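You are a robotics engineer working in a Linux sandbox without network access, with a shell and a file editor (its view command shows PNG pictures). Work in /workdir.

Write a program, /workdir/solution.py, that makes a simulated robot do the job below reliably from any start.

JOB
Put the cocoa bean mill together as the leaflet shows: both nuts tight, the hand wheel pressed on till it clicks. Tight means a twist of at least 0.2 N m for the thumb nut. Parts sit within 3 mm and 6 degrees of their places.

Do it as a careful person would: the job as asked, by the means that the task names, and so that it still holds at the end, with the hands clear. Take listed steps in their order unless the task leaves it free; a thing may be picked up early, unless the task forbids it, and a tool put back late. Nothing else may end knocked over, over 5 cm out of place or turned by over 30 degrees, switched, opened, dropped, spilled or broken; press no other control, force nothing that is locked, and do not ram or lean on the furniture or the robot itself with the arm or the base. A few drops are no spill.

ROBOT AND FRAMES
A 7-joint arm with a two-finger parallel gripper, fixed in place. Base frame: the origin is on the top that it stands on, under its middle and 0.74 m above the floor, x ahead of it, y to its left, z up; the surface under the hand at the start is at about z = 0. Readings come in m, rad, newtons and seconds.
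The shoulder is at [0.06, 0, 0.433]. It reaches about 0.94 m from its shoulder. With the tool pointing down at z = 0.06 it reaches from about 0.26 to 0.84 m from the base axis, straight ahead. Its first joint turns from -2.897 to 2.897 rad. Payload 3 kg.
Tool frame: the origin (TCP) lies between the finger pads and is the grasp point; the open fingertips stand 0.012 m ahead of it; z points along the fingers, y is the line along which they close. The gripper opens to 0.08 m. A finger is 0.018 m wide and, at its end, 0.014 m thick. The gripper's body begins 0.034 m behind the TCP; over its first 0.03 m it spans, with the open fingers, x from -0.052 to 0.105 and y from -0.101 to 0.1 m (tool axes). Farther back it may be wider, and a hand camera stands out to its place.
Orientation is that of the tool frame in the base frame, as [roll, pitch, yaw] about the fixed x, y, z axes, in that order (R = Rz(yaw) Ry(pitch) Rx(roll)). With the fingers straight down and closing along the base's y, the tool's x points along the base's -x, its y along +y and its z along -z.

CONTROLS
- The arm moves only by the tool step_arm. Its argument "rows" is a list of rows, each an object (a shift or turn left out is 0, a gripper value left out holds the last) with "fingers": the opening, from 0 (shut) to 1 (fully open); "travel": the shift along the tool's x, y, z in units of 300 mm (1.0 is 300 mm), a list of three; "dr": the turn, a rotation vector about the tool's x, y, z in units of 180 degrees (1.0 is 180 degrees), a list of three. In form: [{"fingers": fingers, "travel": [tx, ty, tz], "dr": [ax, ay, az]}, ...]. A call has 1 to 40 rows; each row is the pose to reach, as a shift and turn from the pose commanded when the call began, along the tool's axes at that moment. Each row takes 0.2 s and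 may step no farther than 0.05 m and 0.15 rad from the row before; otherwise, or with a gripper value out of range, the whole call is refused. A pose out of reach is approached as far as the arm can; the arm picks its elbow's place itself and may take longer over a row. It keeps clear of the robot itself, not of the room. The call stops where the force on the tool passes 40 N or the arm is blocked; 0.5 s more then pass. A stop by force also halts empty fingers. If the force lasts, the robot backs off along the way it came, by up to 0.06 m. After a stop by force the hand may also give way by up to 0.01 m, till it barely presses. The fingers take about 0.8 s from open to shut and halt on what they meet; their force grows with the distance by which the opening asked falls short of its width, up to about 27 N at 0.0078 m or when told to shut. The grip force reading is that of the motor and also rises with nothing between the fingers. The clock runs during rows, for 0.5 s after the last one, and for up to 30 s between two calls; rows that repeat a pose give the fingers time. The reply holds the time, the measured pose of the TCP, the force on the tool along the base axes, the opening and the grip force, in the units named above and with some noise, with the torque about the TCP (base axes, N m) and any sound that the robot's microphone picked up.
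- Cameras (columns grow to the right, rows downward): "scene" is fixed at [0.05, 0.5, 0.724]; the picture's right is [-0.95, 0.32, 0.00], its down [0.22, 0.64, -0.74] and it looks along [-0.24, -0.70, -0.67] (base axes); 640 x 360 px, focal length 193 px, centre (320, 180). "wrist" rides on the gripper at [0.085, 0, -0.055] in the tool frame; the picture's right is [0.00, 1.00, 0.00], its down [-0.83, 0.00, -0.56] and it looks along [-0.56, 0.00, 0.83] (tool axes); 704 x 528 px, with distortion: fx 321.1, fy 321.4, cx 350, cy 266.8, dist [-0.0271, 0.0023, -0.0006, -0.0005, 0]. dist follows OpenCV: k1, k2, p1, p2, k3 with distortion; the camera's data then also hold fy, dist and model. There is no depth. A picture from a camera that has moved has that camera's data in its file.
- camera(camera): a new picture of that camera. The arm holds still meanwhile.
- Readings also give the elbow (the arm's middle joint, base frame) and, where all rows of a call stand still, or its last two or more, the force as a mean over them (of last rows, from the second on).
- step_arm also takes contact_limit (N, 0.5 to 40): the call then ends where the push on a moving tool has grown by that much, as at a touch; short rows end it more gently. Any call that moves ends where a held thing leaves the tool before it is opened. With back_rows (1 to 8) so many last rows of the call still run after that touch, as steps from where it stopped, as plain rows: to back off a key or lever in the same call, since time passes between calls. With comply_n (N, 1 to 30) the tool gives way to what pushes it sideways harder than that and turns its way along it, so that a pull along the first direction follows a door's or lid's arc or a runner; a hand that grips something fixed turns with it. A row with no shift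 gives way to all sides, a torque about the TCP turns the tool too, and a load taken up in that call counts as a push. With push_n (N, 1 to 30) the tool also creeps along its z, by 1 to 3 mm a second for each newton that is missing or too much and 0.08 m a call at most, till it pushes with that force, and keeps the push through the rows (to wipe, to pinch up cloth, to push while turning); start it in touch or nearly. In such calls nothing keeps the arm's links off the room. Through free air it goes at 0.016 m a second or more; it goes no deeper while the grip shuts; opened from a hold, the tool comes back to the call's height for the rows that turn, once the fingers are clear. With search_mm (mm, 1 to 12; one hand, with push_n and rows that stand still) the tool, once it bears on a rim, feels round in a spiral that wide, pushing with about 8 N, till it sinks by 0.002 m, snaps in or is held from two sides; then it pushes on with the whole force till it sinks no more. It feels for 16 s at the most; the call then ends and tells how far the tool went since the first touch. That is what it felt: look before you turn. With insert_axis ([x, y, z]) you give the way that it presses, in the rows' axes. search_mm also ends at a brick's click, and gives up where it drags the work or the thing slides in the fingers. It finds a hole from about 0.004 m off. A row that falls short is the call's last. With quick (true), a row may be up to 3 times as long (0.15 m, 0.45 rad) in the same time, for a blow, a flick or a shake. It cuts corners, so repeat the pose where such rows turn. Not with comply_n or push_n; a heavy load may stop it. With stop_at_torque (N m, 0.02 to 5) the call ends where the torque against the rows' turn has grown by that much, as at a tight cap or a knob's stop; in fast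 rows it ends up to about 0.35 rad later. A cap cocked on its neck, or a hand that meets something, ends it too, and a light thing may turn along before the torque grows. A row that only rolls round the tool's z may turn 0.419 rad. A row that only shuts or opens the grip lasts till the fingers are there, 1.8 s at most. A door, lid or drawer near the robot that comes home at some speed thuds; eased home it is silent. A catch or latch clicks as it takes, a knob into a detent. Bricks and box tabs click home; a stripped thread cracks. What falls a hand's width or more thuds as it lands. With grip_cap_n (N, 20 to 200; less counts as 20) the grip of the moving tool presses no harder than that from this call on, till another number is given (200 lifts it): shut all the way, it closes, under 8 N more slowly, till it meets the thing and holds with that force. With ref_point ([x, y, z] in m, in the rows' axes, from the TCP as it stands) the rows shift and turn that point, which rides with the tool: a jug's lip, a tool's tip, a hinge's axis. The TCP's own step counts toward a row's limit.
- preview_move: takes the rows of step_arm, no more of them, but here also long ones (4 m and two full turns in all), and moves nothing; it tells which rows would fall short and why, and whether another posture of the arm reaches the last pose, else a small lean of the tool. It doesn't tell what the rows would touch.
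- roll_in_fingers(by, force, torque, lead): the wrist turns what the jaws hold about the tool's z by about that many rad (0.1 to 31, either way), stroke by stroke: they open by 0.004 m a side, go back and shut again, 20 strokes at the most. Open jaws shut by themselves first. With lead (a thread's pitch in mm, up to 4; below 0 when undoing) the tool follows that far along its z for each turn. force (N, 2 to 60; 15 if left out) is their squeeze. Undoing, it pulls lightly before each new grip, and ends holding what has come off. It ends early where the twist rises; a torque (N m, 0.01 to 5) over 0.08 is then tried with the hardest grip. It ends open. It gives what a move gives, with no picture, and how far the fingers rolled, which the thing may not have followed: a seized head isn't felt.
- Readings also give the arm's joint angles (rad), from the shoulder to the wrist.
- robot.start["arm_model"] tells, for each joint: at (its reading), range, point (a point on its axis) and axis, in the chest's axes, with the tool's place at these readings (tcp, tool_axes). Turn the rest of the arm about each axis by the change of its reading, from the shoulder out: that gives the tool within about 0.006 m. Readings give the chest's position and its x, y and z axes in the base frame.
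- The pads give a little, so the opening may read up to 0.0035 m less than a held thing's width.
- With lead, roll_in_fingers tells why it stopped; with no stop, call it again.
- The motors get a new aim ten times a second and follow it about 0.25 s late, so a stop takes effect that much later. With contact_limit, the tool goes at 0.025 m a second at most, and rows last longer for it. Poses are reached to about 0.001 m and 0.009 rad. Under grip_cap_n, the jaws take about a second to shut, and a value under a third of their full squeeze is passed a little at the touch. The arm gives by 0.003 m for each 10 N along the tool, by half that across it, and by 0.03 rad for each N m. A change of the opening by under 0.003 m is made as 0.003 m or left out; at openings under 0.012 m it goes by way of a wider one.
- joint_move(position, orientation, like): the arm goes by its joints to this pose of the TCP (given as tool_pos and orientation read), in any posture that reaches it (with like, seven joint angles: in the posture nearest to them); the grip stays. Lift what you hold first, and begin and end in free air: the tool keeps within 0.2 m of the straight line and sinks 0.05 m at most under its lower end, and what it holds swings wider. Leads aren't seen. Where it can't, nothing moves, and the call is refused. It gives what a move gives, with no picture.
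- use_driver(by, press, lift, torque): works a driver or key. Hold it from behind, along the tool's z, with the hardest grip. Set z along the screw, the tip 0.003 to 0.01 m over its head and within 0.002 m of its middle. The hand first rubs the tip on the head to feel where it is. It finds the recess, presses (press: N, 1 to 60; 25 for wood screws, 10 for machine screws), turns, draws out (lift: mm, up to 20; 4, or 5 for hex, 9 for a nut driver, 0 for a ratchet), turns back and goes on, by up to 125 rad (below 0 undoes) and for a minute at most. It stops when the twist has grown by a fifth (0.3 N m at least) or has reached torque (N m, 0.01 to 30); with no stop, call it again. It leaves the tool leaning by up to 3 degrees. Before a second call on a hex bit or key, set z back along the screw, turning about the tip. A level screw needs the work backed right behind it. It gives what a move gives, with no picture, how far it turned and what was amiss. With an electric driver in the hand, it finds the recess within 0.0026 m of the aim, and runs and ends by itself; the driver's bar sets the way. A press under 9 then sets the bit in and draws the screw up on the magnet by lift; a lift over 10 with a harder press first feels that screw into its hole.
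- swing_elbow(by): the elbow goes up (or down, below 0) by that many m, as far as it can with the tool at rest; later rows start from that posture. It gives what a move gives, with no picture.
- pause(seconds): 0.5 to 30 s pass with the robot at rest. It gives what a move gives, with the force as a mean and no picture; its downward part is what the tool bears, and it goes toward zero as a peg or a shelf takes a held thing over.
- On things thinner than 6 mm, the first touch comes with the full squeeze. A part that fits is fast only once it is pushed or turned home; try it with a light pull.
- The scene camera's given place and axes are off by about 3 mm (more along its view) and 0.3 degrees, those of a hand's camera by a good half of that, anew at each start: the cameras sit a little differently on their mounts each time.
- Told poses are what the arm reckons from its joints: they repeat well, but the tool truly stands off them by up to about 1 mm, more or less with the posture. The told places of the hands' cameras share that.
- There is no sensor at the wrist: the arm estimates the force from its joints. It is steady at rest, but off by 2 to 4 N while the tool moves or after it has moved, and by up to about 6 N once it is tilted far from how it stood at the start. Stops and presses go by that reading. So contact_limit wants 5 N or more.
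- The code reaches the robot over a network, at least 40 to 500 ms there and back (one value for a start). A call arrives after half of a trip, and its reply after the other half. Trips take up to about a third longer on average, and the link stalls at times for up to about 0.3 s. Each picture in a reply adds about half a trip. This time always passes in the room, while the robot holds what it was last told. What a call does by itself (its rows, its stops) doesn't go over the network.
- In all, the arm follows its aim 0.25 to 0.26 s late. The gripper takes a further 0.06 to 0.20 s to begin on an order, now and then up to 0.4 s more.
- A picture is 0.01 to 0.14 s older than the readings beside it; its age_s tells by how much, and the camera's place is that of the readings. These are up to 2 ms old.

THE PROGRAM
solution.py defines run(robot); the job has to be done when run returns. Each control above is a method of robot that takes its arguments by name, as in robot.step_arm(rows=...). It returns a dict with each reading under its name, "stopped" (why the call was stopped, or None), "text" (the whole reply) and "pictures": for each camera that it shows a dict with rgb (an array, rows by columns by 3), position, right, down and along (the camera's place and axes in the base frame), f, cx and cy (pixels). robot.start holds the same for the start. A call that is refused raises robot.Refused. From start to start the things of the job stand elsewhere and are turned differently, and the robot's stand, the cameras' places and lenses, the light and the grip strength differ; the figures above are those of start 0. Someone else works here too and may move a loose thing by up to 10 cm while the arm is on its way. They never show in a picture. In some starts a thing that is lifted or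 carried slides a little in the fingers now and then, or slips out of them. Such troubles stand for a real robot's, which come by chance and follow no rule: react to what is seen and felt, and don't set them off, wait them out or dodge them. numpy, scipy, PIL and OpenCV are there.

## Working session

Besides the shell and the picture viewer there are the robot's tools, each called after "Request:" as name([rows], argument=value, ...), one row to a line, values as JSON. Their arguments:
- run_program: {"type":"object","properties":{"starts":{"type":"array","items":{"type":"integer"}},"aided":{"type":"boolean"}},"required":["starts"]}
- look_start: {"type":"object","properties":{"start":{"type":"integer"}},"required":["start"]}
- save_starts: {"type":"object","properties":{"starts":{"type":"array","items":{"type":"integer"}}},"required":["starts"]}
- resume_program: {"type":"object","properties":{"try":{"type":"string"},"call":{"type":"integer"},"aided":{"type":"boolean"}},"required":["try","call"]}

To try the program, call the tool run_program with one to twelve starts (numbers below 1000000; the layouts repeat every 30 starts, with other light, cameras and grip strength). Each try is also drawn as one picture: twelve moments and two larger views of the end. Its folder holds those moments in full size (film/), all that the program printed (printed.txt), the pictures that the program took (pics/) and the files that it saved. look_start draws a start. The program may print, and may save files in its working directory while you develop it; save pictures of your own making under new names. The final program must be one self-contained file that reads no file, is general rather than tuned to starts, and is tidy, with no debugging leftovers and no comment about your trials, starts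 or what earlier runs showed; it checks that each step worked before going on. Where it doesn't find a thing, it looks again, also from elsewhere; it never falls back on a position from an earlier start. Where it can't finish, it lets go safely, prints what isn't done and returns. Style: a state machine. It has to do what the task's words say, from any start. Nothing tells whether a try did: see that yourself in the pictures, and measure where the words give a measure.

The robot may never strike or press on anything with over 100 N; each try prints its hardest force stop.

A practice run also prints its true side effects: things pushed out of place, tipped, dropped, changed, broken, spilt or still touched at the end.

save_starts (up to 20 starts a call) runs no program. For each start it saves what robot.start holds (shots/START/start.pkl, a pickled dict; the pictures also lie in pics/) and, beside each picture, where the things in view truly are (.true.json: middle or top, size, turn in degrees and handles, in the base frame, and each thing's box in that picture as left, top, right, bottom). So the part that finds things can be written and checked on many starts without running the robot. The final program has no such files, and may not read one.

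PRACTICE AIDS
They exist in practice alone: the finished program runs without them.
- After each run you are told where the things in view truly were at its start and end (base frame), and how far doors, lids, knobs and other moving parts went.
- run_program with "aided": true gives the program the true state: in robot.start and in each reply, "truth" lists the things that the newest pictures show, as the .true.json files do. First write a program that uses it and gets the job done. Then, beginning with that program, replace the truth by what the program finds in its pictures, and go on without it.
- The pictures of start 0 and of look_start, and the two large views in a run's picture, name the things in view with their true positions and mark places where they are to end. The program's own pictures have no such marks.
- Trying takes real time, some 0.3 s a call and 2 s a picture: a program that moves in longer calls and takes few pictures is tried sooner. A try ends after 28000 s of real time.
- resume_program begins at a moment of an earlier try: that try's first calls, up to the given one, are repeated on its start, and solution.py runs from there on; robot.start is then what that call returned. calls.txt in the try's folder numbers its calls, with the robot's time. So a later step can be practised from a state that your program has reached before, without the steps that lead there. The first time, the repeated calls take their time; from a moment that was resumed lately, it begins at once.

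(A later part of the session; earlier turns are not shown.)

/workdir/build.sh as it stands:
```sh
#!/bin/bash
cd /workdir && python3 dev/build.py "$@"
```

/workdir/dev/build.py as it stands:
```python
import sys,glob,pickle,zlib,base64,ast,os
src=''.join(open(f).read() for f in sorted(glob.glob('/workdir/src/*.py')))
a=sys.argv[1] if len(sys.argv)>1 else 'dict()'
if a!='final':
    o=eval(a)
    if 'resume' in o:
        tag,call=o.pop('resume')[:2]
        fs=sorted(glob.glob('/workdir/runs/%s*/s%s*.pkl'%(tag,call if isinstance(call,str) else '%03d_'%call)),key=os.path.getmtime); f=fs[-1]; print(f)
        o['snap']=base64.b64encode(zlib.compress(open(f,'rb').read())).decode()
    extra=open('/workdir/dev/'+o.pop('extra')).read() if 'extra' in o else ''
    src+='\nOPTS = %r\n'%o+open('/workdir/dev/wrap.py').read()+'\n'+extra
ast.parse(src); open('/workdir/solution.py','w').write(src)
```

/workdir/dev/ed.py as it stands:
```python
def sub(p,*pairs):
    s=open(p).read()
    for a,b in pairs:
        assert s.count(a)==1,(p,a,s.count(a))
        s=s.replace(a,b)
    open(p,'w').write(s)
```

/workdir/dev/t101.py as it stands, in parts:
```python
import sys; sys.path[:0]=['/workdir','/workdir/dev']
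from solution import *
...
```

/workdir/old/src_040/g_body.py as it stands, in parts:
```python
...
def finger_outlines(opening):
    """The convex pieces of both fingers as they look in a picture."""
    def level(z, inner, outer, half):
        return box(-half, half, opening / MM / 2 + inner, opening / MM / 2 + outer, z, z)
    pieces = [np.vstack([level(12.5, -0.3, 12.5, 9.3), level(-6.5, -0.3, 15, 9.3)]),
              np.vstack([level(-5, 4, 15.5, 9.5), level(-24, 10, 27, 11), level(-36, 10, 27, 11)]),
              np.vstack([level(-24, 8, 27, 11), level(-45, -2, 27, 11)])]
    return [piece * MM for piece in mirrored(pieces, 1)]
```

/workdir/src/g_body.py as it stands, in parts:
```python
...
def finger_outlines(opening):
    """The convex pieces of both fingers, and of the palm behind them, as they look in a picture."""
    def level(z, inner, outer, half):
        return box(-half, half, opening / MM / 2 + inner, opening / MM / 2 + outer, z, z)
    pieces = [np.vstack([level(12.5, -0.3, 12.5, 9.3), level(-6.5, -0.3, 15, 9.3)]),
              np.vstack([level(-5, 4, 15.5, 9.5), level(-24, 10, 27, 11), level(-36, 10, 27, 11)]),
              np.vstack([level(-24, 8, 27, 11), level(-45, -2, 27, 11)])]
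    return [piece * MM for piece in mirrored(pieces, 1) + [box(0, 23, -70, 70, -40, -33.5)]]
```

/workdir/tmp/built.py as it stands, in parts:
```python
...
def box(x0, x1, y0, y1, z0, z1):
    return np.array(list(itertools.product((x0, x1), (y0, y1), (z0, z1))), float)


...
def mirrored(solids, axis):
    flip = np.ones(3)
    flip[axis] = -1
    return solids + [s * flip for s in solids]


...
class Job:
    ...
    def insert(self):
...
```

```bash
cd /workdir && grep -v "refit\|propped\|#[0-9]* [jp]" runs/041_start160/log.txt | cut -c1-150 | sed -n '1,75p'
```

```text
[inspect] drive roller t=0 #121 real 0 
[search] drive roller t=230 #132 real 13 
   leads ['[-244.3   36.4   17.8]']
[inspect] drive roller t=252 #147 real 32 
   found drive roller at [-244.9   34.8   24.6] up [-0.27, 0.22, 0.94]
[choose] drive roller t=266 #156 real 51 
   plan drive roller at [-245.9   34.9   24.9] tilt 16 w50 o62 lean 16 cost 0.5 -> mill [  0.  -20.2  96. ] lean 5 cost 2.2
[approach] drive roller t=266 #156 real 51 
   #157 step_arm  -> [-315.3  -63.9  138.2] F[0.2 0.4 1.2] w61.6 
   p039 see_thing 0.60 n289 at [-246.5   34.9   24.9] moved [-0.6  0.   0. ] rot [-0.   0.  -0.1]
   p039 see_thing 0.61 n289 at [-246.5   34.9   24.7] moved [-0.   0.1 -0.1] rot [ 0. -0.  0.]
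   #163 step_arm {'contact_limit': 10} -> [-240.8   32.1   75.3] F[-0.6 -0.5  1.7] w61.6 
   p040 see_thing 0.60 n415 at [-246.5   34.8   24.9] moved [-0.1 -0.   0. ] rot [ 0. -0. -0.]
   p040 see_thing 0.66 n413 at [-246.5   35.1   24.5] moved [-0.   0.2 -0.3] rot [-0. -0. -0.]
[pick] drive roller t=289 #165 real 67 
   #166 step_arm {'contact_limit': 8} -> [-241.3   33.    45.8] F[-1.   0.1  1.9] w61.6 
   #167 step_arm  -> [-241.2   33.    45.7] F[-0.9 -0.3  2.3] w50.2 
[carry] drive roller t=295 #167 real 70 
   #168 step_arm  -> [-240.4   32.3   75. ] F[ 0.2 -0.6 -4.4] w49.8 
   #169 step_arm  -> [-241.1   32.7  115.6] F[ 0.3 -1.  -4.3] w49.8 
   #170 step_arm  -> [-203.    66.9  142.9] F[-0.7  1.1 -4.6] w49.8 
   #172 step_arm  -> [-136.6   76.9  159.9] F[ 0.1 -0.4 -3.5] w49.8 
   #174 step_arm  -> [-61.5  47.1 171.8] F[ 0.2  0.3 -4. ] w49.8 
   #176 step_arm  -> [  0.5 -19.7 185.1] F[ 0.9 -0.7 -4.5] w49.8 
   #177 step_arm  -> [ -0.4 -21.1 145.9] F[ 0.8 -0.4 -4.4] w49.8 
   #178 step_arm {'contact_limit': 10} -> [  0.2 -19.3 119.3] F[-0.2  0.2 -3.8] w49.8 
[line_up] drive roller t=312 #178 real 91 
   #179 step_arm {'contact_limit': 10} -> [ -0.6 -21.4 120.9] F[-0.6 -0.8 -3.2] w49.8 
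   p041 see_held 0.71 n329 at [-0.2  0.1 22. ] moved [-0.1  0.1  0.4] rot [-0.   0.   0.1]
   p041 see_mill 0.47 n1262 at [-0.3  0.4 -0.4] moved [-0.3  0.4 -0.4] rot [ 0.1  0.  -0.1]
   #182 step_arm {'contact_limit': 10} -> [  0.2 -19.7 110. ] F[-1.4 -0.1 -2.4] w49.8 
   p042 see_held 0.59 n329 at [-0.2  0.1 21.9] moved [ 0.1 -0.  -0.1] rot [0.1 0.  0. ]
   p042 see_mill 0.48 n1298 at [-0.4  0.1 -0.3] moved [-0.1 -0.2  0.1] rot [ 0.1  0.  -0. ]
[insert] drive roller t=318 #184 real 100 
   #185 step_arm {'contact_limit': 10} -> [ -0.9 -20.2  96.7] F[-1.1  0.1 -3. ] w49.8 stopped in row 8: TOUCH
   depth left 0.7
[release] drive roller t=321 #185 real 104 
   #186 step_arm  -> [  0.1 -20.   96.7] F[-1.  -0.1  1.8] w54.7 
[check] drive roller t=323 #186 real 105 
   p043 see_mill 0.43 n1327 at [-0.5  0.3 -0.3] moved [-0.2  0.1  0. ] rot [0.  0.  0.1]
   p043 see_on_mill 0.55 n288 at [ -0.3 -18.4  74.8] moved [ 0.2 -0.   0.6] rot [ 0.   0.2 -0. ]
[next_step] drive roller t=324 #188 real 107 
   #189 step_arm  -> [ -0.1 -19.8 120.9] F[-0.6 -0.2  1.2] w54.7 
   #190 step_arm  -> [  0.3 -20.8 165. ] F[-1.6  0.   1.1] w54.7 
[choose] idle roller t=328 #190 real 109 
   plan idle roller at [-339.1  101.2   27. ] tilt 0 w50 o62 lean 0 cost 0.6 -> mill [ 0.  20.2 96. ] lean 5 cost 1.4
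[approach] idle roller t=328 #190 real 109 
   #191 step_arm  -> [  0.4 -20.9 164.7] F[-1.9 -0.5  1.6] w61.9 
   p044 see_thing 0.57 n235 at [-339.5  101.9   27. ] moved [-0.3  0.7  0. ] rot [ 0.   0.  -0.4]
   p044 see_thing 0.56 n235 at [-339.5  101.9   27.1] moved [-0.   0.   0.1] rot [ 0.  0. -0.]
   #195 step_arm {'contact_limit': 10} -> [-340.1  101.5   78.6] F[-1.2 -0.8  3.5] w61.9 
   p045 see_thing 0.73 n358 at [-339.5  101.8   27. ] moved [-0.  -0.1  0. ] rot [ 0.  0. -0.]
   p045 see_thing 0.72 n358 at [-339.5  101.8   27. ] moved [-0.  0.  0.] rot [ 0. -0.  0.]
[pick] idle roller t=340 #197 real 119 
   #198 step_arm {'contact_limit': 8} -> [-339.1  102.2   47.8] F[-0.4 -0.1  2.4] w61.9 
   #199 step_arm  -> [-339.1  102.2   47.8] F[-0.8 -0.4  2.5] w49.8 
[carry] idle roller t=346 #199 real 123 
   #200 step_arm  -> [-338.6  101.8   78.6] F[-1.  -1.7 -5.6] w49.8 
   #201 step_arm  -> [-339.6  102.4  120.3] F[-1.3 -2.3 -4. ] w49.8 
   #202 step_arm  -> [  0.8  19.4 183.7] F[-0.6  0.7 -2.6] w49.8 
   #204 step_arm  -> [ -0.2  19.9 145.4] F[-0.3 -0.2 -2.5] w49.8 
   #206 step_arm {'contact_limit': 10} -> [ -0.2  19.9 120.1] F[-0.5  0.2 -2.1] w49.8 
[line_up] idle roller t=364 #206 real 142 
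   #207 step_arm {'contact_limit': 10} -> [ -0.2  20.1 119.3] F[ 0.1 -0.5 -2.9] w49.8 
   p046 see_held 0.70 n280 at [-0.5  0.2 24.7] moved [-0.2  0.2  3.9] rot [-0.4  0.1  0.4]
   p046 see_mill 0.41 n1638 at [-0.5 -0.3  0.1] moved [-0.5 -0.3  0.1] rot [-0.2  0.  -0. ]
   #210 step_arm {'contact_limit': 10} -> [ -0.5  19.6 114.1] F[ 0.1 -1.3 -1.9] w49.8 
   p047 see_held 0.66 n271 at [-0.5  0.2 24.6] moved [-0.1  0.  -0. ] rot [ 0. -0.  0.]
   p047 see_mill 0.44 n1664 at [-0.6 -0.6 -0.7] moved [-0.1 -0.3 -0.8] rot [-0.3  0.   0.1]
[insert] idle roller t=369 #212 real 150 
   #213 step_arm {'contact_limit': 10} -> [-0.  20.2 99.3] F[ 0.8 -0.8 -2.8] w49.8 stopped in row 9: TOUCH
   depth left 1.0
[release] idle roller t=372 #213 real 153 
   #214 step_arm  -> [ 0.  20.1 99.3] F[ 0.4 -0.3  1.6] w54.7 
[check] idle roller t=374 #214 real 155 
```

```bash
cd /workdir && python3 - <<'E'
import sys; sys.path.insert(0,'/workdir/dev')
from ed import sub
sub('src/g_body.py',
('''level(-45, -2, 27, 11)])]
''','''level(-45, -2, 27, 11)]),
              box(0, 23, 0, 30, -40, -33.5), box(0, 23, 30, 70, -40, -33.5)]
'''),
('''mirrored(pieces, 1) + [box(0, 23, -70, 70, -40, -33.5)]]''','''mirrored(pieces, 1)]'''))
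E
grep -B12 -A6 "passed its limit" runs/040_start162/log.txt runs/040_start102/log.txt -h | grep -v pause | cut -c1-260 | head -60; grep -l "passed its limit" runs/0[234]*/log.txt
```

```text
   #37 step_arm {'contact_limit': 10} -> [-50.8  -0.6 139.8] F[-0.3  0.7 -0.4] w15.8 
[line_up] left bearing block t=59 #37 real 69 
   #38 step_arm {'contact_limit': 10} -> [-50.6   1.  140.8] F[ 0.9  1.1 -1.6] w15.8 
   p011 see_held 0.78 n250 at [ 0.1 -0.  17.7] moved [ 0.5 -0.  -0.4] rot [-0.3 -0.  -0.1]
   p011 see_mill 0.53 n1755 at [-0.  -0.1 -0. ] moved [-0.  -0.1 -0. ] rot [-0.   0.   0.1]
   #41 step_arm {'contact_limit': 10} -> [-50.8  -0.9 130.5] F[ 0.7  0.8 -0.7] w15.8 
   p012 see_held 0.80 n250 at [ 0.1 -0.  17.7] moved [-0.  0. -0.] rot [-0.1 -0.  -0. ]
   p012 see_mill 0.53 n1816 at [ 0.1 -0.1  0. ] moved [ 0.1 -0.   0. ] rot [-0. -0. -0.]
[insert] left bearing block t=63 #43 real 79 
   #44 step_arm {'contact_limit': 10} -> [-50.1  -0.1 109.2] F[-0.7  0.7  0.5] w15.8 stopped in row 13: TOUCH
   #45 step_arm {'push_n': 10, 'search_mm': 3, 'insert_axis': [-0.004, -0.0, 1.0]} -> [-51.5  -0.2  80.4] F[ 0.1  0.8 -0.9] w15.8 the tool went since the first touch: [-0.0008, -0.001, -0.0289] | stopped in row 3: the force on the tool passed its limit at 40 N
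   depth left 0.9
[release] left bearing block t=71 #45 real 96 
   #46 step_arm  -> [-51.5  -0.2  80.4] F[-0.3  0.8 -0.5] w20.9 
[check] left bearing block t=72 #46 real 97 
   p013 see_mill 0.44 n1934 at [ 0.3 -0.4  0.1] moved [ 0.1 -0.3  0.1] rot [-0. -0. -0.]
--
   #62 step_arm  -> [ 51.1   0.2 164.2] F[ 0.6 -0.3 -1. ] w15.7 
   #63 step_arm {'contact_limit': 10} -> [ 50.8  -0.2 140. ] F[ 1.5 -0.9 -1.5] w15.7 
[line_up] right bearing block t=112 #63 real 137 
   #64 step_arm {'contact_limit': 10} -> [ 50.6  -0.7 141. ] F[ 1.4 -0.2 -1.4] w15.7 
   p016 see_held 0.76 n248 at [ 1.2 -0.  17.9] moved [ 0.6 -0.  -0.5] rot [ 0.3 -0.  -0.1]
   p016 see_mill 0.62 n1697 at [-0.2 -0.1  0.2] moved [-0.2 -0.1  0.2] rot [ 0.1 -0.  -0.1]
   #67 step_arm {'contact_limit': 10} -> [ 50.6  -0.3 131. ] F[ 1.2 -0.4 -1.7] w15.7 
   p017 see_held 0.76 n249 at [ 1.2 -0.  17.8] moved [ 0. -0. -0.] rot [ 0.1 -0.  -0. ]
   p017 see_mill 0.60 n1708 at [-0.4 -0.   0.2] moved [-0.2  0.1 -0. ] rot [0. 0. 0.]
[insert] right bearing block t=118 #69 real 148 
   #70 step_arm {'contact_limit': 10} -> [50.4 -0.7 80.4] F[ 0.7 -0.9 -0.7] w15.7 stopped in row 23: the force on the tool passed its limit at 40 N (the readings are from after the stop) stops so far: 1, the hardest at 40 N
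   depth left 0.5
[release] right bearing block t=124 #70 real 158 
   #71 step_arm  -> [50.4 -0.7 80.4] F[ 0.6 -1.1  0.3] w21.0 
[check] right bearing block t=126 #71 real 159 
   p018 see_mill 0.50 n1862 at [-0.2 -0.1  0.2] moved [ 0.2 -0.1 -0. ] rot [-0.1  0.1 -0.1]
runs/020_start46/log.txt
runs/040_start102/log.txt
runs/040_start162/log.txt
```

```bash
cd /workdir && ./build.sh "dict(verbose=1, limit=2400)"
```

```text
(no output)
```

Request:
run_program(starts=[168,169,170,171,172,173,174,175,176,177,178,179], aided=true)

```text
start 168: the program ran to its end; ended at 1087 s after 401 calls; force stops 0; side effects: none; picture: runs/042_start168/film.png
truly, at the start (base frame, m): brass bearing block middle [0.395, 0.018, 0.009], turned -167.0 degrees; brass bearing block middle [0.332, -0.07, 0.009], turned 47.0 degrees; clamp bar middle [0.324, 0.051, 0.006], turned -96.0 degrees; drive roller middle [0.245, -0.21, 0.027], turned -92.0 degrees; idle roller middle [0.238, -0.144, 0.027], turned -92.0 degrees; bean hopper middle [0.904, -0.071, 0.054], turned 180.0 degrees; nib pan middle [0.746, -0.015, 0.015], turned -62.0 degrees; thumb nut middle [0.593, 0.078, 0.008], turned -173.0 degrees; thumb nut middle [0.759, -0.199, 0.008], turned -144.0 degrees; hand wheel middle [0.536, -0.235, 0.015], turned -110.0 degrees; leaflet middle [0.394, 0.257, 0.133], turned -4.0 degrees
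truly, at the end (base frame, m): brass bearing block middle [0.479, -0.032, 0.071], turned 180.0 degrees; clamp bar middle [0.479, -0.032, 0.086], turned 180.0 degrees; brass bearing block middle [0.582, -0.032, 0.071], turned 0.0 degrees; clamp bar middle [0.581, -0.032, 0.086], turned 180.0 degrees; drive roller middle [0.538, -0.051, 0.074], turned -90.0 degrees; idle roller middle [0.529, -0.013, 0.074], turned 90.0 degrees; bean hopper middle [0.53, -0.032, 0.098], turned -180.0 degrees; nib pan middle [0.53, -0.042, 0.021], turned 0.0 degrees; thumb nut middle [0.581, -0.032, 0.099], turned -65.0 degrees; thumb nut middle [0.479, -0.032, 0.099], turned -155.0 degrees; hand wheel middle [0.608, -0.051, 0.074], turned 90.0 degrees; roller rest middle [0.237, -0.178, 0.015], turned -2.0 degrees; leaflet middle [0.394, 0.257, 0.133], turned -4.0 degrees
[mislay] left bearing block t=59 #31 real 67 the part is not where it was
[finish]  t=1086 #401 real 1153

start 169: the program ran to its end; ended at 1339 s after 428 calls; force stops 0; side effects: none; picture: runs/042_start169/film.png
truly, at the start (base frame, m): clamp bar middle [0.593, -0.262, 0.006], turned 125.0 degrees; brass bearing block middle [0.447, -0.068, 0.009], turned -59.0 degrees; clamp bar middle [0.607, -0.122, 0.006], turned 149.0 degrees; drive roller middle [0.344, 0.05, 0.027], turned -130.0 degrees; idle roller middle [0.379, 0.107, 0.027], turned -130.0 degrees; bean hopper middle [0.854, -0.29, 0.054], turned -61.0 degrees; nib pan middle [0.654, -0.315, 0.015], turned -44.0 degrees; thumb nut middle [0.778, -0.202, 0.008], turned 111.0 degrees; leaflet middle [0.647, 0.097, 0.133], turned -39.0 degrees; roller rest middle [0.358, 0.081, 0.015], turned -40.0 degrees
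truly, at the end (base frame, m): brass bearing block middle [0.53, -0.222, 0.071], turned -45.0 degrees; clamp bar middle [0.53, -0.222, 0.086], turned 135.0 degrees; brass bearing block middle [0.457, -0.149, 0.071], turned 135.0 degrees; clamp bar middle [0.457, -0.149, 0.086], turned -46.0 degrees; drive roller middle [0.486, -0.204, 0.074], turned 46.0 degrees; idle roller middle [0.507, -0.172, 0.074], turned -135.0 degrees; bean hopper middle [0.493, -0.186, 0.098], turned 135.0 degrees; nib pan middle [0.486, -0.192, 0.021], turned -45.0 degrees; thumb nut middle [0.457, -0.149, 0.099], turned -38.0 degrees; thumb nut middle [0.53, -0.221, 0.099], turned 113.0 degrees; hand wheel middle [0.535, -0.253, 0.074], turned -134.0 degrees; leaflet middle [0.647, 0.097, 0.133], turned -39.0 degrees; roller rest middle [0.358, 0.081, 0.015], turned -40.0 degrees
[finish]  t=1339 #428 real 1476

start 170: the program ran to its end; ended at 1188 s after 411 calls; force stops 0; side effects: none; picture: runs/042_start170/film.png
truly, at the start (base frame, m): brass bearing block middle [0.674, 0.218, 0.009], turned 123.0 degrees; clamp bar middle [0.827, 0.248, 0.006], turned 29.0 degrees; brass bearing block middle [0.604, 0.035, 0.009], turned -114.0 degrees; clamp bar middle [0.572, 0.457, 0.006], turned -32.0 degrees; drive roller middle [0.692, 0.411, 0.027], turned 141.0 degrees; idle roller middle [0.749, 0.376, 0.027], turned 141.0 degrees; bean hopper middle [0.332, -0.176, 0.054], turned 10.0 degrees; nib pan middle [0.212, 0.054, 0.015], turned -54.0 degrees; thumb nut middle [0.502, 0.319, 0.008], turned 163.0 degrees; thumb nut middle [0.343, 0.008, 0.008], turned 94.0 degrees; hand wheel middle [0.353, 0.157, 0.015], turned -70.0 degrees
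truly, at the end (base frame, m): brass bearing block middle [0.486, 0.107, 0.071], turned -135.0 degrees; clamp bar middle [0.486, 0.107, 0.086], turned -136.0 degrees; brass bearing block middle [0.559, 0.179, 0.071], turned 44.0 degrees; clamp bar middle [0.558, 0.179, 0.086], turned -135.0 degrees; drive roller middle [0.503, 0.15, 0.074], turned 135.0 degrees; idle roller middle [0.535, 0.13, 0.074], turned 135.0 degrees; bean hopper middle [0.522, 0.143, 0.098], turned 45.0 degrees; nib pan middle [0.514, 0.149, 0.021], turned -135.0 degrees; thumb nut middle [0.558, 0.179, 0.099], turned 123.0 degrees; thumb nut middle [0.486, 0.107, 0.099], turned 9.0 degrees; hand wheel middle [0.454, 0.101, 0.074], turned -45.0 degrees; roller rest middle [0.723, 0.398, 0.015], turned -129.0 degrees; leaflet middle [0.798, -0.036, 0.133], turned -139.0 degrees
[finish]  t=1187 #411 real 1348

start 171: the program ran to its end; ended at 935 s after 409 calls; force stops 0; side effects: none; picture: runs/042_start171/film.png
truly, at the start (base frame, m): brass bearing block middle [0.634, 0.224, 0.009], turned -29.0 degrees; clamp bar middle [0.423, 0.127, 0.006], turned 118.0 degrees; brass bearing block middle [0.474, 0.373, 0.009], turned 77.0 degrees; clamp bar middle [0.299, 0.118, 0.006], turned 175.0 degrees; drive roller middle [0.225, 0.317, 0.027], turned -84.0 degrees; idle roller middle [0.21, 0.382, 0.027], turned -84.0 degrees; bean hopper middle [0.553, 0.088, 0.054], turned -93.0 degrees; nib pan middle [0.767, 0.35, 0.015], turned -31.0 degrees; thumb nut middle [0.627, 0.394, 0.008], turned -153.0 degrees; thumb nut middle [0.478, 0.444, 0.008], turned 135.0 degrees; hand wheel middle [0.676, 0.038, 0.015], turned -19.0 degrees; roller rest middle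 [0.213, 0.348, 0.015], turned 6.0 degrees; leaflet middle [0.516, 0.595, 0.133], turned -3.0 degrees
truly, at the end (base frame, m): brass bearing block middle [0.531, 0.267, 0.071], turned 0.0 degrees; clamp bar middle [0.429, 0.267, 0.086], turned 180.0 degrees; brass bearing block middle [0.429, 0.268, 0.071], turned -180.0 degrees; clamp bar middle [0.531, 0.267, 0.086], turned 0.0 degrees; drive roller middle [0.489, 0.249, 0.075], turned -90.0 degrees; idle roller middle [0.48, 0.286, 0.075], turned -90.0 degrees; bean hopper middle [0.553, 0.088, 0.054], turned -93.0 degrees; nib pan middle [0.767, 0.35, 0.015], turned -31.0 degrees; thumb nut middle [0.429, 0.268, 0.099], turned -165.0 degrees; thumb nut middle [0.562, 0.482, 0.013], turned 37.0 degrees; hand wheel middle [0.676, 0.038, 0.015], turned -19.0 degrees; leaflet middle [0.516, 0.599, 0.133], turned -3.0 degrees; roller rest middle [0.213, 0.348, 0.015], turned 6.0 degrees
[mislay] idle roller t=322 #159 real 373 the part slipped from the fingers
[mislay] left thumb nut t=584 #307 real 614 the part is not where it was
[search] right thumb nut t=842 #359 real 865 the hand cannot get at the part or its seat
[search] right thumb nut t=866 #372 real 887 the hand cannot get at the part or its seat
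[search] right thumb nut t=889 #385 real 909 the hand cannot get at the part or its seat
[search] right thumb nut t=911 #397 real 929 the hand cannot get at the part or its seat
[give_up] right thumb nut t=934 #409 real 949

start 172: the program ran to its end; ended at 1266 s after 481 calls; force stops 0; side effects: none; picture: runs/042_start172/film.png
truly, at the start (base frame, m): brass bearing block middle [0.36, -0.38, 0.009], turned 61.0 degrees; clamp bar middle [0.182, -0.289, 0.006], turned -19.0 degrees; brass bearing block middle [0.352, -0.554, 0.009], turned -142.0 degrees; clamp bar middle [0.379, -0.207, 0.006], turned -49.0 degrees; drive roller middle [0.226, -0.13, 0.027], turned -156.0 degrees; idle roller middle [0.283, -0.095, 0.027], turned -156.0 degrees; bean hopper middle [0.283, -0.817, 0.054], turned 163.0 degrees; nib pan middle [0.14, -0.75, 0.015], turned 31.0 degrees; hand wheel middle [0.241, -0.597, 0.015], turned 85.0 degrees; roller rest middle [0.252, -0.109, 0.015], turned -66.0 degrees; leaflet middle [0.556, -0.34, 0.133], turned -81.0 degrees
truly, at the end (base frame, m): brass bearing block middle [0.268, -0.482, 0.071], turned -90.0 degrees; clamp bar middle [0.268, -0.481, 0.086], turned -90.0 degrees; brass bearing block middle [0.268, -0.379, 0.071], turned 90.0 degrees; clamp bar middle [0.268, -0.379, 0.086], turned -90.0 degrees; drive roller middle [0.249, -0.439, 0.074], turned 0.0 degrees; idle roller middle [0.287, -0.431, 0.074], turned 0.0 degrees; bean hopper middle [0.268, -0.43, 0.098], turned -90.0 degrees; nib pan middle [0.257, -0.43, 0.021], turned -90.0 degrees; thumb nut middle [0.268, -0.379, 0.099], turned 95.0 degrees; thumb nut middle [0.268, -0.481, 0.099], turned -62.0 degrees; hand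 wheel middle [0.249, -0.508, 0.074], turned -180.0 degrees; roller rest middle [0.252, -0.108, 0.015], turned -66.0 degrees; leaflet middle [0.556, -0.34, 0.133], turned -81.0 degrees
[mislay] left bearing block t=68 #31 real 72 the part is not where it was
[mislay] left bearing block t=119 #56 real 122 the part slipped from the fingers
[finish]  t=1265 #481 real 1368

start 173: the program ran to its end; ended at 1064 s after 441 calls; force stops 0; side effects: none; picture: runs/042_start173/film.png
truly, at the start (base frame, m): brass bearing block middle [0.756, -0.47, 0.009], turned -85.0 degrees; clamp bar middle [0.715, -0.05, 0.006], turned -127.0 degrees; brass bearing block middle [0.615, -0.393, 0.009], turned -103.0 degrees; clamp bar middle [0.561, -0.143, 0.006], turned -25.0 degrees; drive roller middle [0.748, -0.246, 0.027], turned 98.0 degrees; idle roller middle [0.765, -0.311, 0.027], turned 98.0 degrees; bean hopper middle [0.232, -0.076, 0.054], turned -97.0 degrees; nib pan middle [0.218, -0.353, 0.015], turned 142.0 degrees; thumb nut middle [0.588, -0.345, 0.008], turned -173.0 degrees; hand wheel middle [0.026, -0.307, 0.015], turned 42.0 degrees
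truly, at the end (base frame, m): brass bearing block middle [0.419, -0.268, 0.071], turned -1.0 degrees; clamp bar middle [0.419, -0.268, 0.086], turned 180.0 degrees; brass bearing block middle [0.522, -0.267, 0.071], turned 1.0 degrees; clamp bar middle [0.522, -0.268, 0.086], turned 0.0 degrees; drive roller middle [0.462, -0.249, 0.074], turned 90.0 degrees; idle roller middle [0.471, -0.287, 0.074], turned 90.0 degrees; bean hopper middle [0.471, -0.267, 0.098], turned 0.0 degrees; nib pan middle [0.469, -0.258, 0.021], turned -180.0 degrees; thumb nut middle [0.521, -0.268, 0.099], turned 165.0 degrees; thumb nut middle [0.419, -0.268, 0.099], turned -26.0 degrees; hand wheel middle [0.392, -0.249, 0.074], turned 90.0 degrees; roller rest middle [0.761, -0.277, 0.015], turned -172.0 degrees; leaflet middle [0.475, -0.589, 0.133], turned 179.0 degrees
[back_off] bean hopper t=887 #343 real 1033 the hand met something
[finish]  t=1064 #441 real 1214

start 174: the program ran to its end; ended at 1138 s after 401 calls; force stops 0; side effects: none; picture: runs/042_start174/film.png
truly, at the start (base frame, m): brass bearing block middle [0.247, 0.116, 0.009], turned -16.0 degrees; clamp bar middle [0.527, -0.306, 0.006], turned 30.0 degrees; brass bearing block middle [0.385, 0.102, 0.009], turned -25.0 degrees; clamp bar middle [0.432, 0.041, 0.006], turned 16.0 degrees; drive roller middle [0.275, -0.037, 0.027], turned -129.0 degrees; idle roller middle [0.309, 0.02, 0.027], turned -129.0 degrees; bean hopper middle [0.78, -0.338, 0.054], turned 53.0 degrees; nib pan middle [0.698, -0.19, 0.015], turned -106.0 degrees; thumb nut middle [0.395, -0.086, 0.008], turned 84.0 degrees; thumb nut middle [0.646, -0.275, 0.008], turned 134.0 degrees; hand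 wheel middle [0.601, -0.425, 0.015], turned -143.0 degrees; roller rest middle [0.288, -0.006, 0.015], turned -39.0 degrees; leaflet middle [0.699, 0.124, 0.133], turned -49.0 degrees
truly, at the end (base frame, m): brass bearing block middle [0.565, -0.186, 0.071], turned -45.0 degrees; clamp bar middle [0.493, -0.113, 0.086], turned 134.0 degrees; brass bearing block middle [0.493, -0.114, 0.071], turned 136.0 degrees; clamp bar middle [0.565, -0.186, 0.086], turned -45.0 degrees; drive roller middle [0.522, -0.169, 0.074], turned 45.0 degrees; idle roller middle [0.542, -0.136, 0.074], turned 45.0 degrees; bean hopper middle [0.529, -0.149, 0.098], turned 135.0 degrees; nib pan middle [0.522, -0.157, 0.021], turned -45.0 degrees; thumb nut middle [0.565, -0.186, 0.099], turned 46.0 degrees; thumb nut middle [0.493, -0.114, 0.099], turned 140.0 degrees; hand wheel middle [0.571, -0.218, 0.074], turned 45.0 degrees; roller rest middle [0.288, -0.006, 0.015], turned -39.0 degrees; leaflet middle [0.699, 0.124, 0.133], turned -49.0 degrees
[finish]  t=1138 #401 real 1270

start 175: the program ran to its end; ended at 1201 s after 448 calls; force stops 0; side effects: none; picture: runs/042_start175/film.png
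truly, at the start (base frame, m): brass bearing block middle [0.509, 0.06, 0.009], turned -29.0 degrees; clamp bar middle [0.557, 0.148, 0.006], turned 56.0 degrees; brass bearing block middle [0.393, 0.078, 0.009], turned 108.0 degrees; clamp bar middle [0.364, 0.324, 0.006], turned 97.0 degrees; drive roller middle [0.216, 0.2, 0.027], turned -104.0 degrees; idle roller middle [0.223, 0.266, 0.027], turned -104.0 degrees; bean hopper middle [0.845, 0.006, 0.054], turned -107.0 degrees; nib pan middle [0.67, 0.272, 0.015], turned -31.0 degrees; thumb nut middle [0.56, 0.233, 0.008], turned -39.0 degrees; thumb nut middle [0.771, 0.356, 0.008], turned 34.0 degrees; hand wheel middle [0.634, 0.044, 0.015], turned -16.0 degrees; roller rest middle [0.215, 0.233, 0.015], turned -14.0 degrees; leaflet middle [0.413, 0.5, 0.133], turned -1.0 degrees
truly, at the end (base frame, m): brass bearing block middle [0.379, 0.168, 0.071], turned 180.0 degrees; clamp bar middle [0.48, 0.168, 0.086], turned 0.0 degrees; brass bearing block middle [0.482, 0.167, 0.071], turned 0.0 degrees; clamp bar middle [0.378, 0.168, 0.086], turned 180.0 degrees; drive roller middle [0.438, 0.149, 0.074], turned 90.0 degrees; idle roller middle [0.429, 0.186, 0.074], turned -90.0 degrees; bean hopper middle [0.429, 0.168, 0.098], turned 0.0 degrees; nib pan middle [0.43, 0.158, 0.021], turned 0.0 degrees; thumb nut middle [0.379, 0.168, 0.099], turned -113.0 degrees; thumb nut middle [0.481, 0.168, 0.099], turned 51.0 degrees; hand wheel middle [0.507, 0.149, 0.074], turned 90.0 degrees; roller rest middle [0.215, 0.233, 0.015], turned -14.0 degrees; leaflet middle [0.413, 0.5, 0.133], turned -1.0 degrees
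[finish]  t=1201 #448 real 1397

start 176: the program ran to its end; ended at 1137 s after 430 calls; force stops 0; side effects: none; picture: runs/042_start176/film.png
truly, at the start (base frame, m): brass bearing block middle [0.354, -0.172, 0.009], turned 77.0 degrees; clamp bar middle [0.611, -0.396, 0.006], turned 87.0 degrees; clamp bar middle [0.506, -0.077, 0.006], turned 58.0 degrees; idle roller middle [0.342, -0.004, 0.027], turned -171.0 degrees; bean hopper middle [0.632, -0.558, 0.054], turned -26.0 degrees; nib pan middle [0.812, -0.388, 0.015], turned 166.0 degrees; thumb nut middle [0.631, -0.331, 0.008], turned -150.0 degrees; hand wheel middle [0.607, -0.161, 0.015], turned 152.0 degrees; leaflet middle [0.682, 0.055, 0.133], turned -40.0 degrees; roller rest middle [0.309, -0.009, 0.015], turned -81.0 degrees
truly, at the end (base frame, m): brass bearing block middle [0.493, -0.184, 0.071], turned 135.0 degrees; clamp bar middle [0.565, -0.257, 0.086], turned 135.0 degrees; brass bearing block middle [0.566, -0.257, 0.071], turned 135.0 degrees; clamp bar middle [0.492, -0.185, 0.086], turned -45.0 degrees; drive roller middle [0.522, -0.24, 0.074], turned 45.0 degrees; idle roller middle [0.543, -0.207, 0.074], turned -135.0 degrees; bean hopper middle [0.529, -0.221, 0.098], turned 135.0 degrees; nib pan middle [0.521, -0.227, 0.021], turned -45.0 degrees; thumb nut middle [0.493, -0.184, 0.099], turned -89.0 degrees; thumb nut middle [0.565, -0.257, 0.099], turned 87.0 degrees; hand wheel middle [0.571, -0.289, 0.074], turned -135.0 degrees; leaflet middle [0.682, 0.055, 0.133], turned -40.0 degrees; roller rest middle [0.309, -0.009, 0.015], turned -81.0 degrees
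[mislay] right clamp bar t=329 #183 real 372 the part is not where it was
[finish]  t=1137 #430 real 1209

start 177: the program ran to its end; ended at 1099 s after 389 calls; force stops 1, the hardest at 40 N; side effects: none; picture: runs/042_start177/film.png
truly, at the start (base frame, m): brass bearing block middle [0.303, -0.024, 0.009], turned 7.0 degrees; clamp bar middle [0.499, 0.23, 0.006], turned 12.0 degrees; brass bearing block middle [0.807, 0.371, 0.009], turned -112.0 degrees; clamp bar middle [0.491, -0.054, 0.006], turned -175.0 degrees; drive roller middle [0.668, 0.227, 0.027], turned 120.0 degrees; idle roller middle [0.709, 0.174, 0.027], turned 120.0 degrees; bean hopper middle [0.278, -0.307, 0.054], turned -3.0 degrees; nib pan middle [0.346, -0.15, 0.015], turned 99.0 degrees; thumb nut middle [0.424, 0.265, 0.008], turned 88.0 degrees; hand wheel middle [0.332, 0.152, 0.015], turned -172.0 degrees; leaflet middle [0.649, -0.145, 0.133], turned -139.0 degrees
truly, at the end (base frame, m): brass bearing block middle [0.487, 0.109, 0.071], turned 45.0 degrees; clamp bar middle [0.487, 0.108, 0.086], turned 44.0 degrees; brass bearing block middle [0.415, 0.036, 0.071], turned -135.0 degrees; clamp bar middle [0.415, 0.036, 0.086], turned 45.0 degrees; drive roller middle [0.432, 0.08, 0.074], turned 135.0 degrees; idle roller middle [0.465, 0.059, 0.074], turned 135.0 degrees; bean hopper middle [0.451, 0.072, 0.098], turned 45.0 degrees; nib pan middle [0.444, 0.079, 0.021], turned -135.0 degrees; thumb nut middle [0.487, 0.108, 0.099], turned 44.0 degrees; thumb nut middle [0.415, 0.036, 0.099], turned -168.0 degrees; hand wheel middle [0.383, 0.031, 0.074], turned 135.0 degrees; roller rest middle [0.692, 0.204, 0.015], turned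 -150.0 degrees; leaflet middle [0.649, -0.145, 0.133], turned -139.0 degrees
[finish]  t=1098 #389 real 1150

start 178: the program ran to its end; ended at 1124 s after 455 calls; force stops 0; side effects: none; picture: runs/042_start178/film.png
truly, at the start (base frame, m): brass bearing block middle [0.4, -0.246, 0.009], turned -1.0 degrees; clamp bar middle [0.613, -0.141, 0.006], turned 179.0 degrees; brass bearing block middle [0.267, -0.14, 0.009], turned 70.0 degrees; clamp bar middle [0.499, -0.394, 0.006], turned 105.0 degrees; drive roller middle [0.292, 0.046, 0.027], turned -154.0 degrees; idle roller middle [0.347, 0.084, 0.027], turned -154.0 degrees; bean hopper middle [0.697, -0.533, 0.054], turned 45.0 degrees; nib pan middle [0.699, -0.297, 0.015], turned -46.0 degrees; thumb nut middle [0.751, -0.379, 0.008], turned -155.0 degrees; thumb nut middle [0.456, -0.306, 0.008], turned 73.0 degrees; hand wheel middle [0.602, -0.473, 0.015], turned 176.0 degrees
truly, at the end (base frame, m): brass bearing block middle [0.565, -0.257, 0.071], turned 135.0 degrees; clamp bar middle [0.565, -0.257, 0.086], turned 135.0 degrees; brass bearing block middle [0.493, -0.184, 0.071], turned 135.0 degrees; clamp bar middle [0.493, -0.185, 0.086], turned 135.0 degrees; drive roller middle [0.522, -0.24, 0.074], turned 45.0 degrees; idle roller middle [0.543, -0.207, 0.074], turned 45.0 degrees; bean hopper middle [0.529, -0.22, 0.098], turned 135.0 degrees; nib pan middle [0.522, -0.228, 0.021], turned -45.0 degrees; thumb nut middle [0.565, -0.257, 0.099], turned -142.0 degrees; thumb nut middle [0.493, -0.184, 0.099], turned 59.0 degrees; hand wheel middle [0.571, -0.289, 0.074], turned 45.0 degrees; leaflet middle [0.805, -0.086, 0.133], turned -36.0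 degrees
[finish]  t=1124 #455 real 1227

start 179: the program ran to its end; ended at 974 s after 399 calls; force stops 0; side effects: none; picture: runs/042_start179/film.png
truly, at the start (base frame, m): brass bearing block middle [0.145, -0.423, 0.009], turned -99.0 degrees; clamp bar middle [0.17, -0.297, 0.006], turned 177.0 degrees; brass bearing block middle [0.357, -0.559, 0.009], turned -7.0 degrees; clamp bar middle [0.32, -0.303, 0.006], turned 14.0 degrees; drive roller middle [0.238, -0.127, 0.027], turned -171.0 degrees; idle roller middle [0.301, -0.108, 0.027], turned -171.0 degrees; bean hopper middle [0.3, -0.839, 0.054], turned -135.0 degrees; nib pan middle [0.239, -0.7, 0.015], turned -98.0 degrees; thumb nut middle [0.412, -0.51, 0.008], turned 16.0 degrees; thumb nut middle [0.089, -0.75, 0.008], turned -126.0 degrees; hand wheel middle [0.118, -0.636, 0.015], turned 27.0 degrees
truly, at the end (base frame, m): brass bearing block middle [0.268, -0.429, 0.071], turned 91.0 degrees; clamp bar middle [0.267, -0.532, 0.086], turned -91.0 degrees; brass bearing block middle [0.268, -0.532, 0.071], turned -90.0 degrees; clamp bar middle [0.268, -0.43, 0.086], turned 90.0 degrees; drive roller middle [0.249, -0.489, 0.074], turned 0.0 degrees; idle roller middle [0.287, -0.481, 0.074], turned 0.0 degrees; bean hopper middle [0.268, -0.481, 0.098], turned -90.0 degrees; nib pan middle [0.258, -0.481, 0.021], turned -90.0 degrees; thumb nut middle [0.268, -0.429, 0.099], turned -46.0 degrees; thumb nut middle [0.268, -0.531, 0.099], turned -131.0 degrees; hand wheel middle [0.249, -0.559, 0.074], turned 0.0 degrees; roller rest middle [0.268, -0.113, 0.015], turned -81.0 degrees; leaflet middle [0.605, -0.55, 0.133], turned -90.0 degrees
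[mislay] nib pan t=891 #355 real 1012 the part is not where it was
[finish]  t=974 #399 real 1094
```

```bash
cd /workdir; export OMP_NUM_THREADS=1 OPENBLAS_NUM_THREADS=1; grep -v "refit\|propped\|#[0-9]* p" runs/042_start171/log.txt | cut -c1-170 | sed -n '/^\[carry\] idle/,/^\[line_up\] idle/p' | head -50; echo ....; grep  "^\[\|found\|plan\|leads" runs/042_start171/log.txt | sed -n '/left thumb nut/,$p' | cut -c1-170 | head -40; ls runs/042_start171/*.pkl | tail -30 | tr '\n' ' '
```

```text
[carry] idle roller t=314 #155 real 364 
   #156 step_arm  -> [-270.7  114.1   78.6] F[-0.7 -0.4 -3.8] w49.8 
   #157 step_arm  -> [-271.4  114.   118.8] F[-0.2 -0.3 -4.3] w49.8 
   #158 step_arm  -> [-32.1  43.  173.5] F[0.3 0.6 1.2] w0.0 stopped in row 11: the held thing left the tool
[lost] idle roller t=320 #158 real 371 
   #159 step_arm  -> [-32.1  43.1 173.5] F[0.1 0.6 1.3] w54.2 
[mislay] idle roller t=322 #159 real 373 the part slipped from the fingers
[survey] idle roller t=322 #159 real 373 
   #160 joint_move  -> [-300.2   21.4  400.9] F[-2.2  0.8  3. ] w54.2 
   #163 joint_move  -> [  0.4  21.  400.8] F[-0.5  0.4  2.5] w54.2 
   #166 joint_move  -> [ 300.2 -101.6  401. ] F[-1.3 -0.1 -0.4] w54.2 
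   #169 joint_move  -> [251.1  57.7 388.4] F[-0.2 -0.8 -0.8] w54.2 
   #172 joint_move  -> [ 199.8 -280.1  400.4] F[-0.2 -0.1 -1.3] w54.2 
   #175 joint_move  -> [-200.5 -158.5  400.8] F[-1.5  0.1  2.5] w54.2 
   #178 joint_move  -> [-300.7  181.8  400.7] F[-1.   0.3  1.7] w54.2 
   loose [('bean hopper', '[  73.8 -179.5    0. ]'), ('nib pan', '[292.5  91.7   0. ]'), ('hand wheel', '[ 196.1 -230.2    0. ]'), ('clamp bar', '[-180.1 -149.8    0. ]')
[choose] idle roller t=359 #180 real 406 
[search] idle roller t=359 #180 real 406 
   leads ['[-267.    80.1    9.9]']
[inspect] idle roller t=359 #180 real 406 
   #181 joint_move  -> [-194.8   63.3  165.5] F[-2.2  0.7  1.5] w54.2 
   #184 joint_move  -> [-281.9  177.4  190.5] F[-0.4  0.6  1.5] w54.2 
   #185 joint_move  -> [-281.8  178.2  151.1] F[-0.8  0.4  2.1] w54.2 
   #188 joint_move  -> [-343.8  141.4  151.2] F[-0.5  0.6 -0.3] w54.2 
[search] idle roller t=376 #190 real 420 
   #191 joint_move  -> [  0.1  61.3 320.8] F[-1.6  0.2  0.8] w54.2 
   #194 joint_move  -> [  0.   31.3 320.5] F[-2.   0.4  1.3] w54.2 
   #197 joint_move  -> [ -0.4 231.6 320. ] F[-1.2 -0.2  1.3] w54.2 
   #200 joint_move  -> [-200.    30.9  320.9] F[-1.1  0.   0.8] w54.2 
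   #203 joint_move  -> [200.   30.7 320.6] F[-1.8 -0.1  1.3] w54.2 
   #206 joint_move  -> [   0.1 -188.7  320.8] F[-1.3  0.5  1.6] w54.2 
   #209 joint_move  -> [199.6 109.  320.5] F[-1.4 -0.6 -0.9] w54.2 
   leads ['[ -7.7 220.5  17.8]']
[inspect] idle roller t=412 #211 real 451 
   #212 joint_move  -> [ 80.5 128.8 133.2] F[-1.1 -0.4  0.1] w54.2 
   #215 joint_move  -> [ 90.  205.7 158.9] F[-1.6  0.   1.6] w54.2 
   #218 joint_move  -> [ 90.  205.6 250. ] F[-0.7 -0.4  2.3] w54.2 
   #219 joint_move  -> [-30.8 220.3 348.7] F[-1.1 -0.2  0.3] w54.2 
   #220 joint_move  -> [-30.7 220.1 188.7] F[-1.5 -0.4  0.1] w54.2 
   found idle roller at [ -8.8 220.3  17.8] up [0.0, 0.0, 1.0]
[choose] idle roller t=431 #222 real 468 
   plan idle roller at [ -8.8 220.3  17.8] tilt 0 w50 o62 lean 15 cost 0.5 -> mill [-0.  18.3 96.1] lean 0 cost 1.0
[approach] idle roller t=431 #222 real 468 
   #223 step_arm  -> [-30.7 220.3 188.7] F[-1.5 -0.3  0.3] w61.2 
   #224 joint_move  -> [-10.  214.8 203.7] F[-1.1 -0.6  0.2] w61.2 
   #225 joint_move  -> [-10.  215.1 163.4] F[ 0.2 -0.1  0.1] w61.2 
   p052 see_thing 0.72 n248 at [ -9.1 220.   17.8] moved [-0.3 -0.3  0. ] rot [0.  0.  0.2]
   p052 see_thing 0.70 n246 at [ -9.1 219.9  18. ] moved [-0.  -0.1  0.2] rot [-0. -0.  0.]
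   #228 step_arm {'contact_limit': 10} -> [-10.7 215.   68.8] F[-1.3 -0.1 -0.3] w61.2 
   p053 see_thing 0.71 n389 at [ -9.2 220.2  17.8] moved [-0.2  0.2  0. ] rot [ 0.  0. -0.]
....
[choose] left thumb nut t=576 #302 real 608 
   plan thumb nut at [ -1.3 176.    0. ] tilt 0 w27 o39 lean 0 cost 0.7 -> mill [-51.   -0.  116.3] lean 0 cost 0.0
[approach] left thumb nut t=576 #302 real 608 
[mislay] left thumb nut t=584 #307 real 614 the part is not where it was
[search] left thumb nut t=586 #308 real 615 
   leads ['[ 81.8 211.4   8.8]']
[inspect] left thumb nut t=590 #311 real 618 
   found thumb nut at [ 82.9 213.   12.3] up [-0.45, 0.89, -0.01]
[choose] left thumb nut t=608 #322 real 637 
   plan thumb nut at [147.2 126.3   0. ] tilt 0 w27 o39 lean 0 cost 0.8 -> mill [-51.   -0.  116.3] lean 0 cost 0.0
[approach] left thumb nut t=608 #322 real 637 
[pick] left thumb nut t=624 #329 real 648 
[carry] left thumb nut t=631 #331 real 651 
[line_up] left thumb nut t=639 #335 real 661 
[insert] left thumb nut t=645 #341 real 669 
[tighten] left thumb nut t=648 #342 real 672 
[next_step] left thumb nut t=838 #357 real 862 
[choose] right thumb nut t=842 #359 real 864 
[search] right thumb nut t=842 #359 real 865 the hand cannot get at the part or its seat
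   leads ['[ 83.4 212.    8.8]']
[inspect] right thumb nut t=849 #362 real 871 
   found thumb nut at [ 82.7 212.8  13.3] up [0.0, 1.0, 0.0]
[choose] right thumb nut t=866 #372 real 886 
[search] right thumb nut t=866 #372 real 887 the hand cannot get at the part or its seat
   leads ['[ 84.2 211.9   8.8]']
[inspect] right thumb nut t=872 #375 real 893 
   found thumb nut at [ 82.6 213.2  13.3] up [0.0, 1.0, 0.0]
[choose] right thumb nut t=889 #385 real 908 
[search] right thumb nut t=889 #385 real 909 the hand cannot get at the part or its seat
   leads ['[ 83.7 211.    8.8]']
[inspect] right thumb nut t=895 #388 real 914 
   found thumb nut at [ 82.8 213.   13.3] up [0.0, 1.0, 0.0]
[choose] right thumb nut t=911 #397 real 928 
[search] right thumb nut t=911 #397 real 929 the hand cannot get at the part or its seat
   leads ['[ 83.5 211.8   8.8]']
[inspect] right thumb nut t=918 #400 real 934 
   found thumb nut at [ 82.9 212.7  13.3] up [0.0, 1.0, 0.0]
[choose] right thumb nut t=934 #409 real 949 
[give_up] right thumb nut t=934 #409 real 949 
runs/042_start171/s297_release.pkl runs/042_start171/s298_check.pkl runs/042_start171/s300_next_step.pkl runs/042_start171/s302_approach.pkl runs/042_start171/s302_choose.pkl runs/042_start171/s307_mislay.pkl runs/042_start171/s308_search.pkl runs/042_start171/s311_inspect.pkl runs/042_start171/s322_approach.pkl runs/042_start171/s322_choose.pkl runs/042_start171/s329_pick.pkl runs/042_start171/s331_carry.pkl runs/042_start171/s335_line_up.pkl runs/042_start171/s341_insert.pkl runs/042_start171/s342_tighten.pkl runs/042_start171/s357_next_step.pkl runs/042_start171/s359_choose.pkl runs/042_start171/s359_search.pkl runs/042_start171/s362_inspect.pkl runs/042_start171/s372_choose.pkl runs/042_start171/s372_search.pkl runs/042_start171/s375_inspect.pkl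 runs/042_start171/s385_choose.pkl runs/042_start171/s385_search.pkl runs/042_start171/s388_inspect.pkl runs/042_start171/s397_choose.pkl runs/042_start171/s397_search.pkl runs/042_start171/s400_inspect.pkl runs/042_start171/s409_choose.pkl runs/042_start171/s409_give_up.pkl 
```

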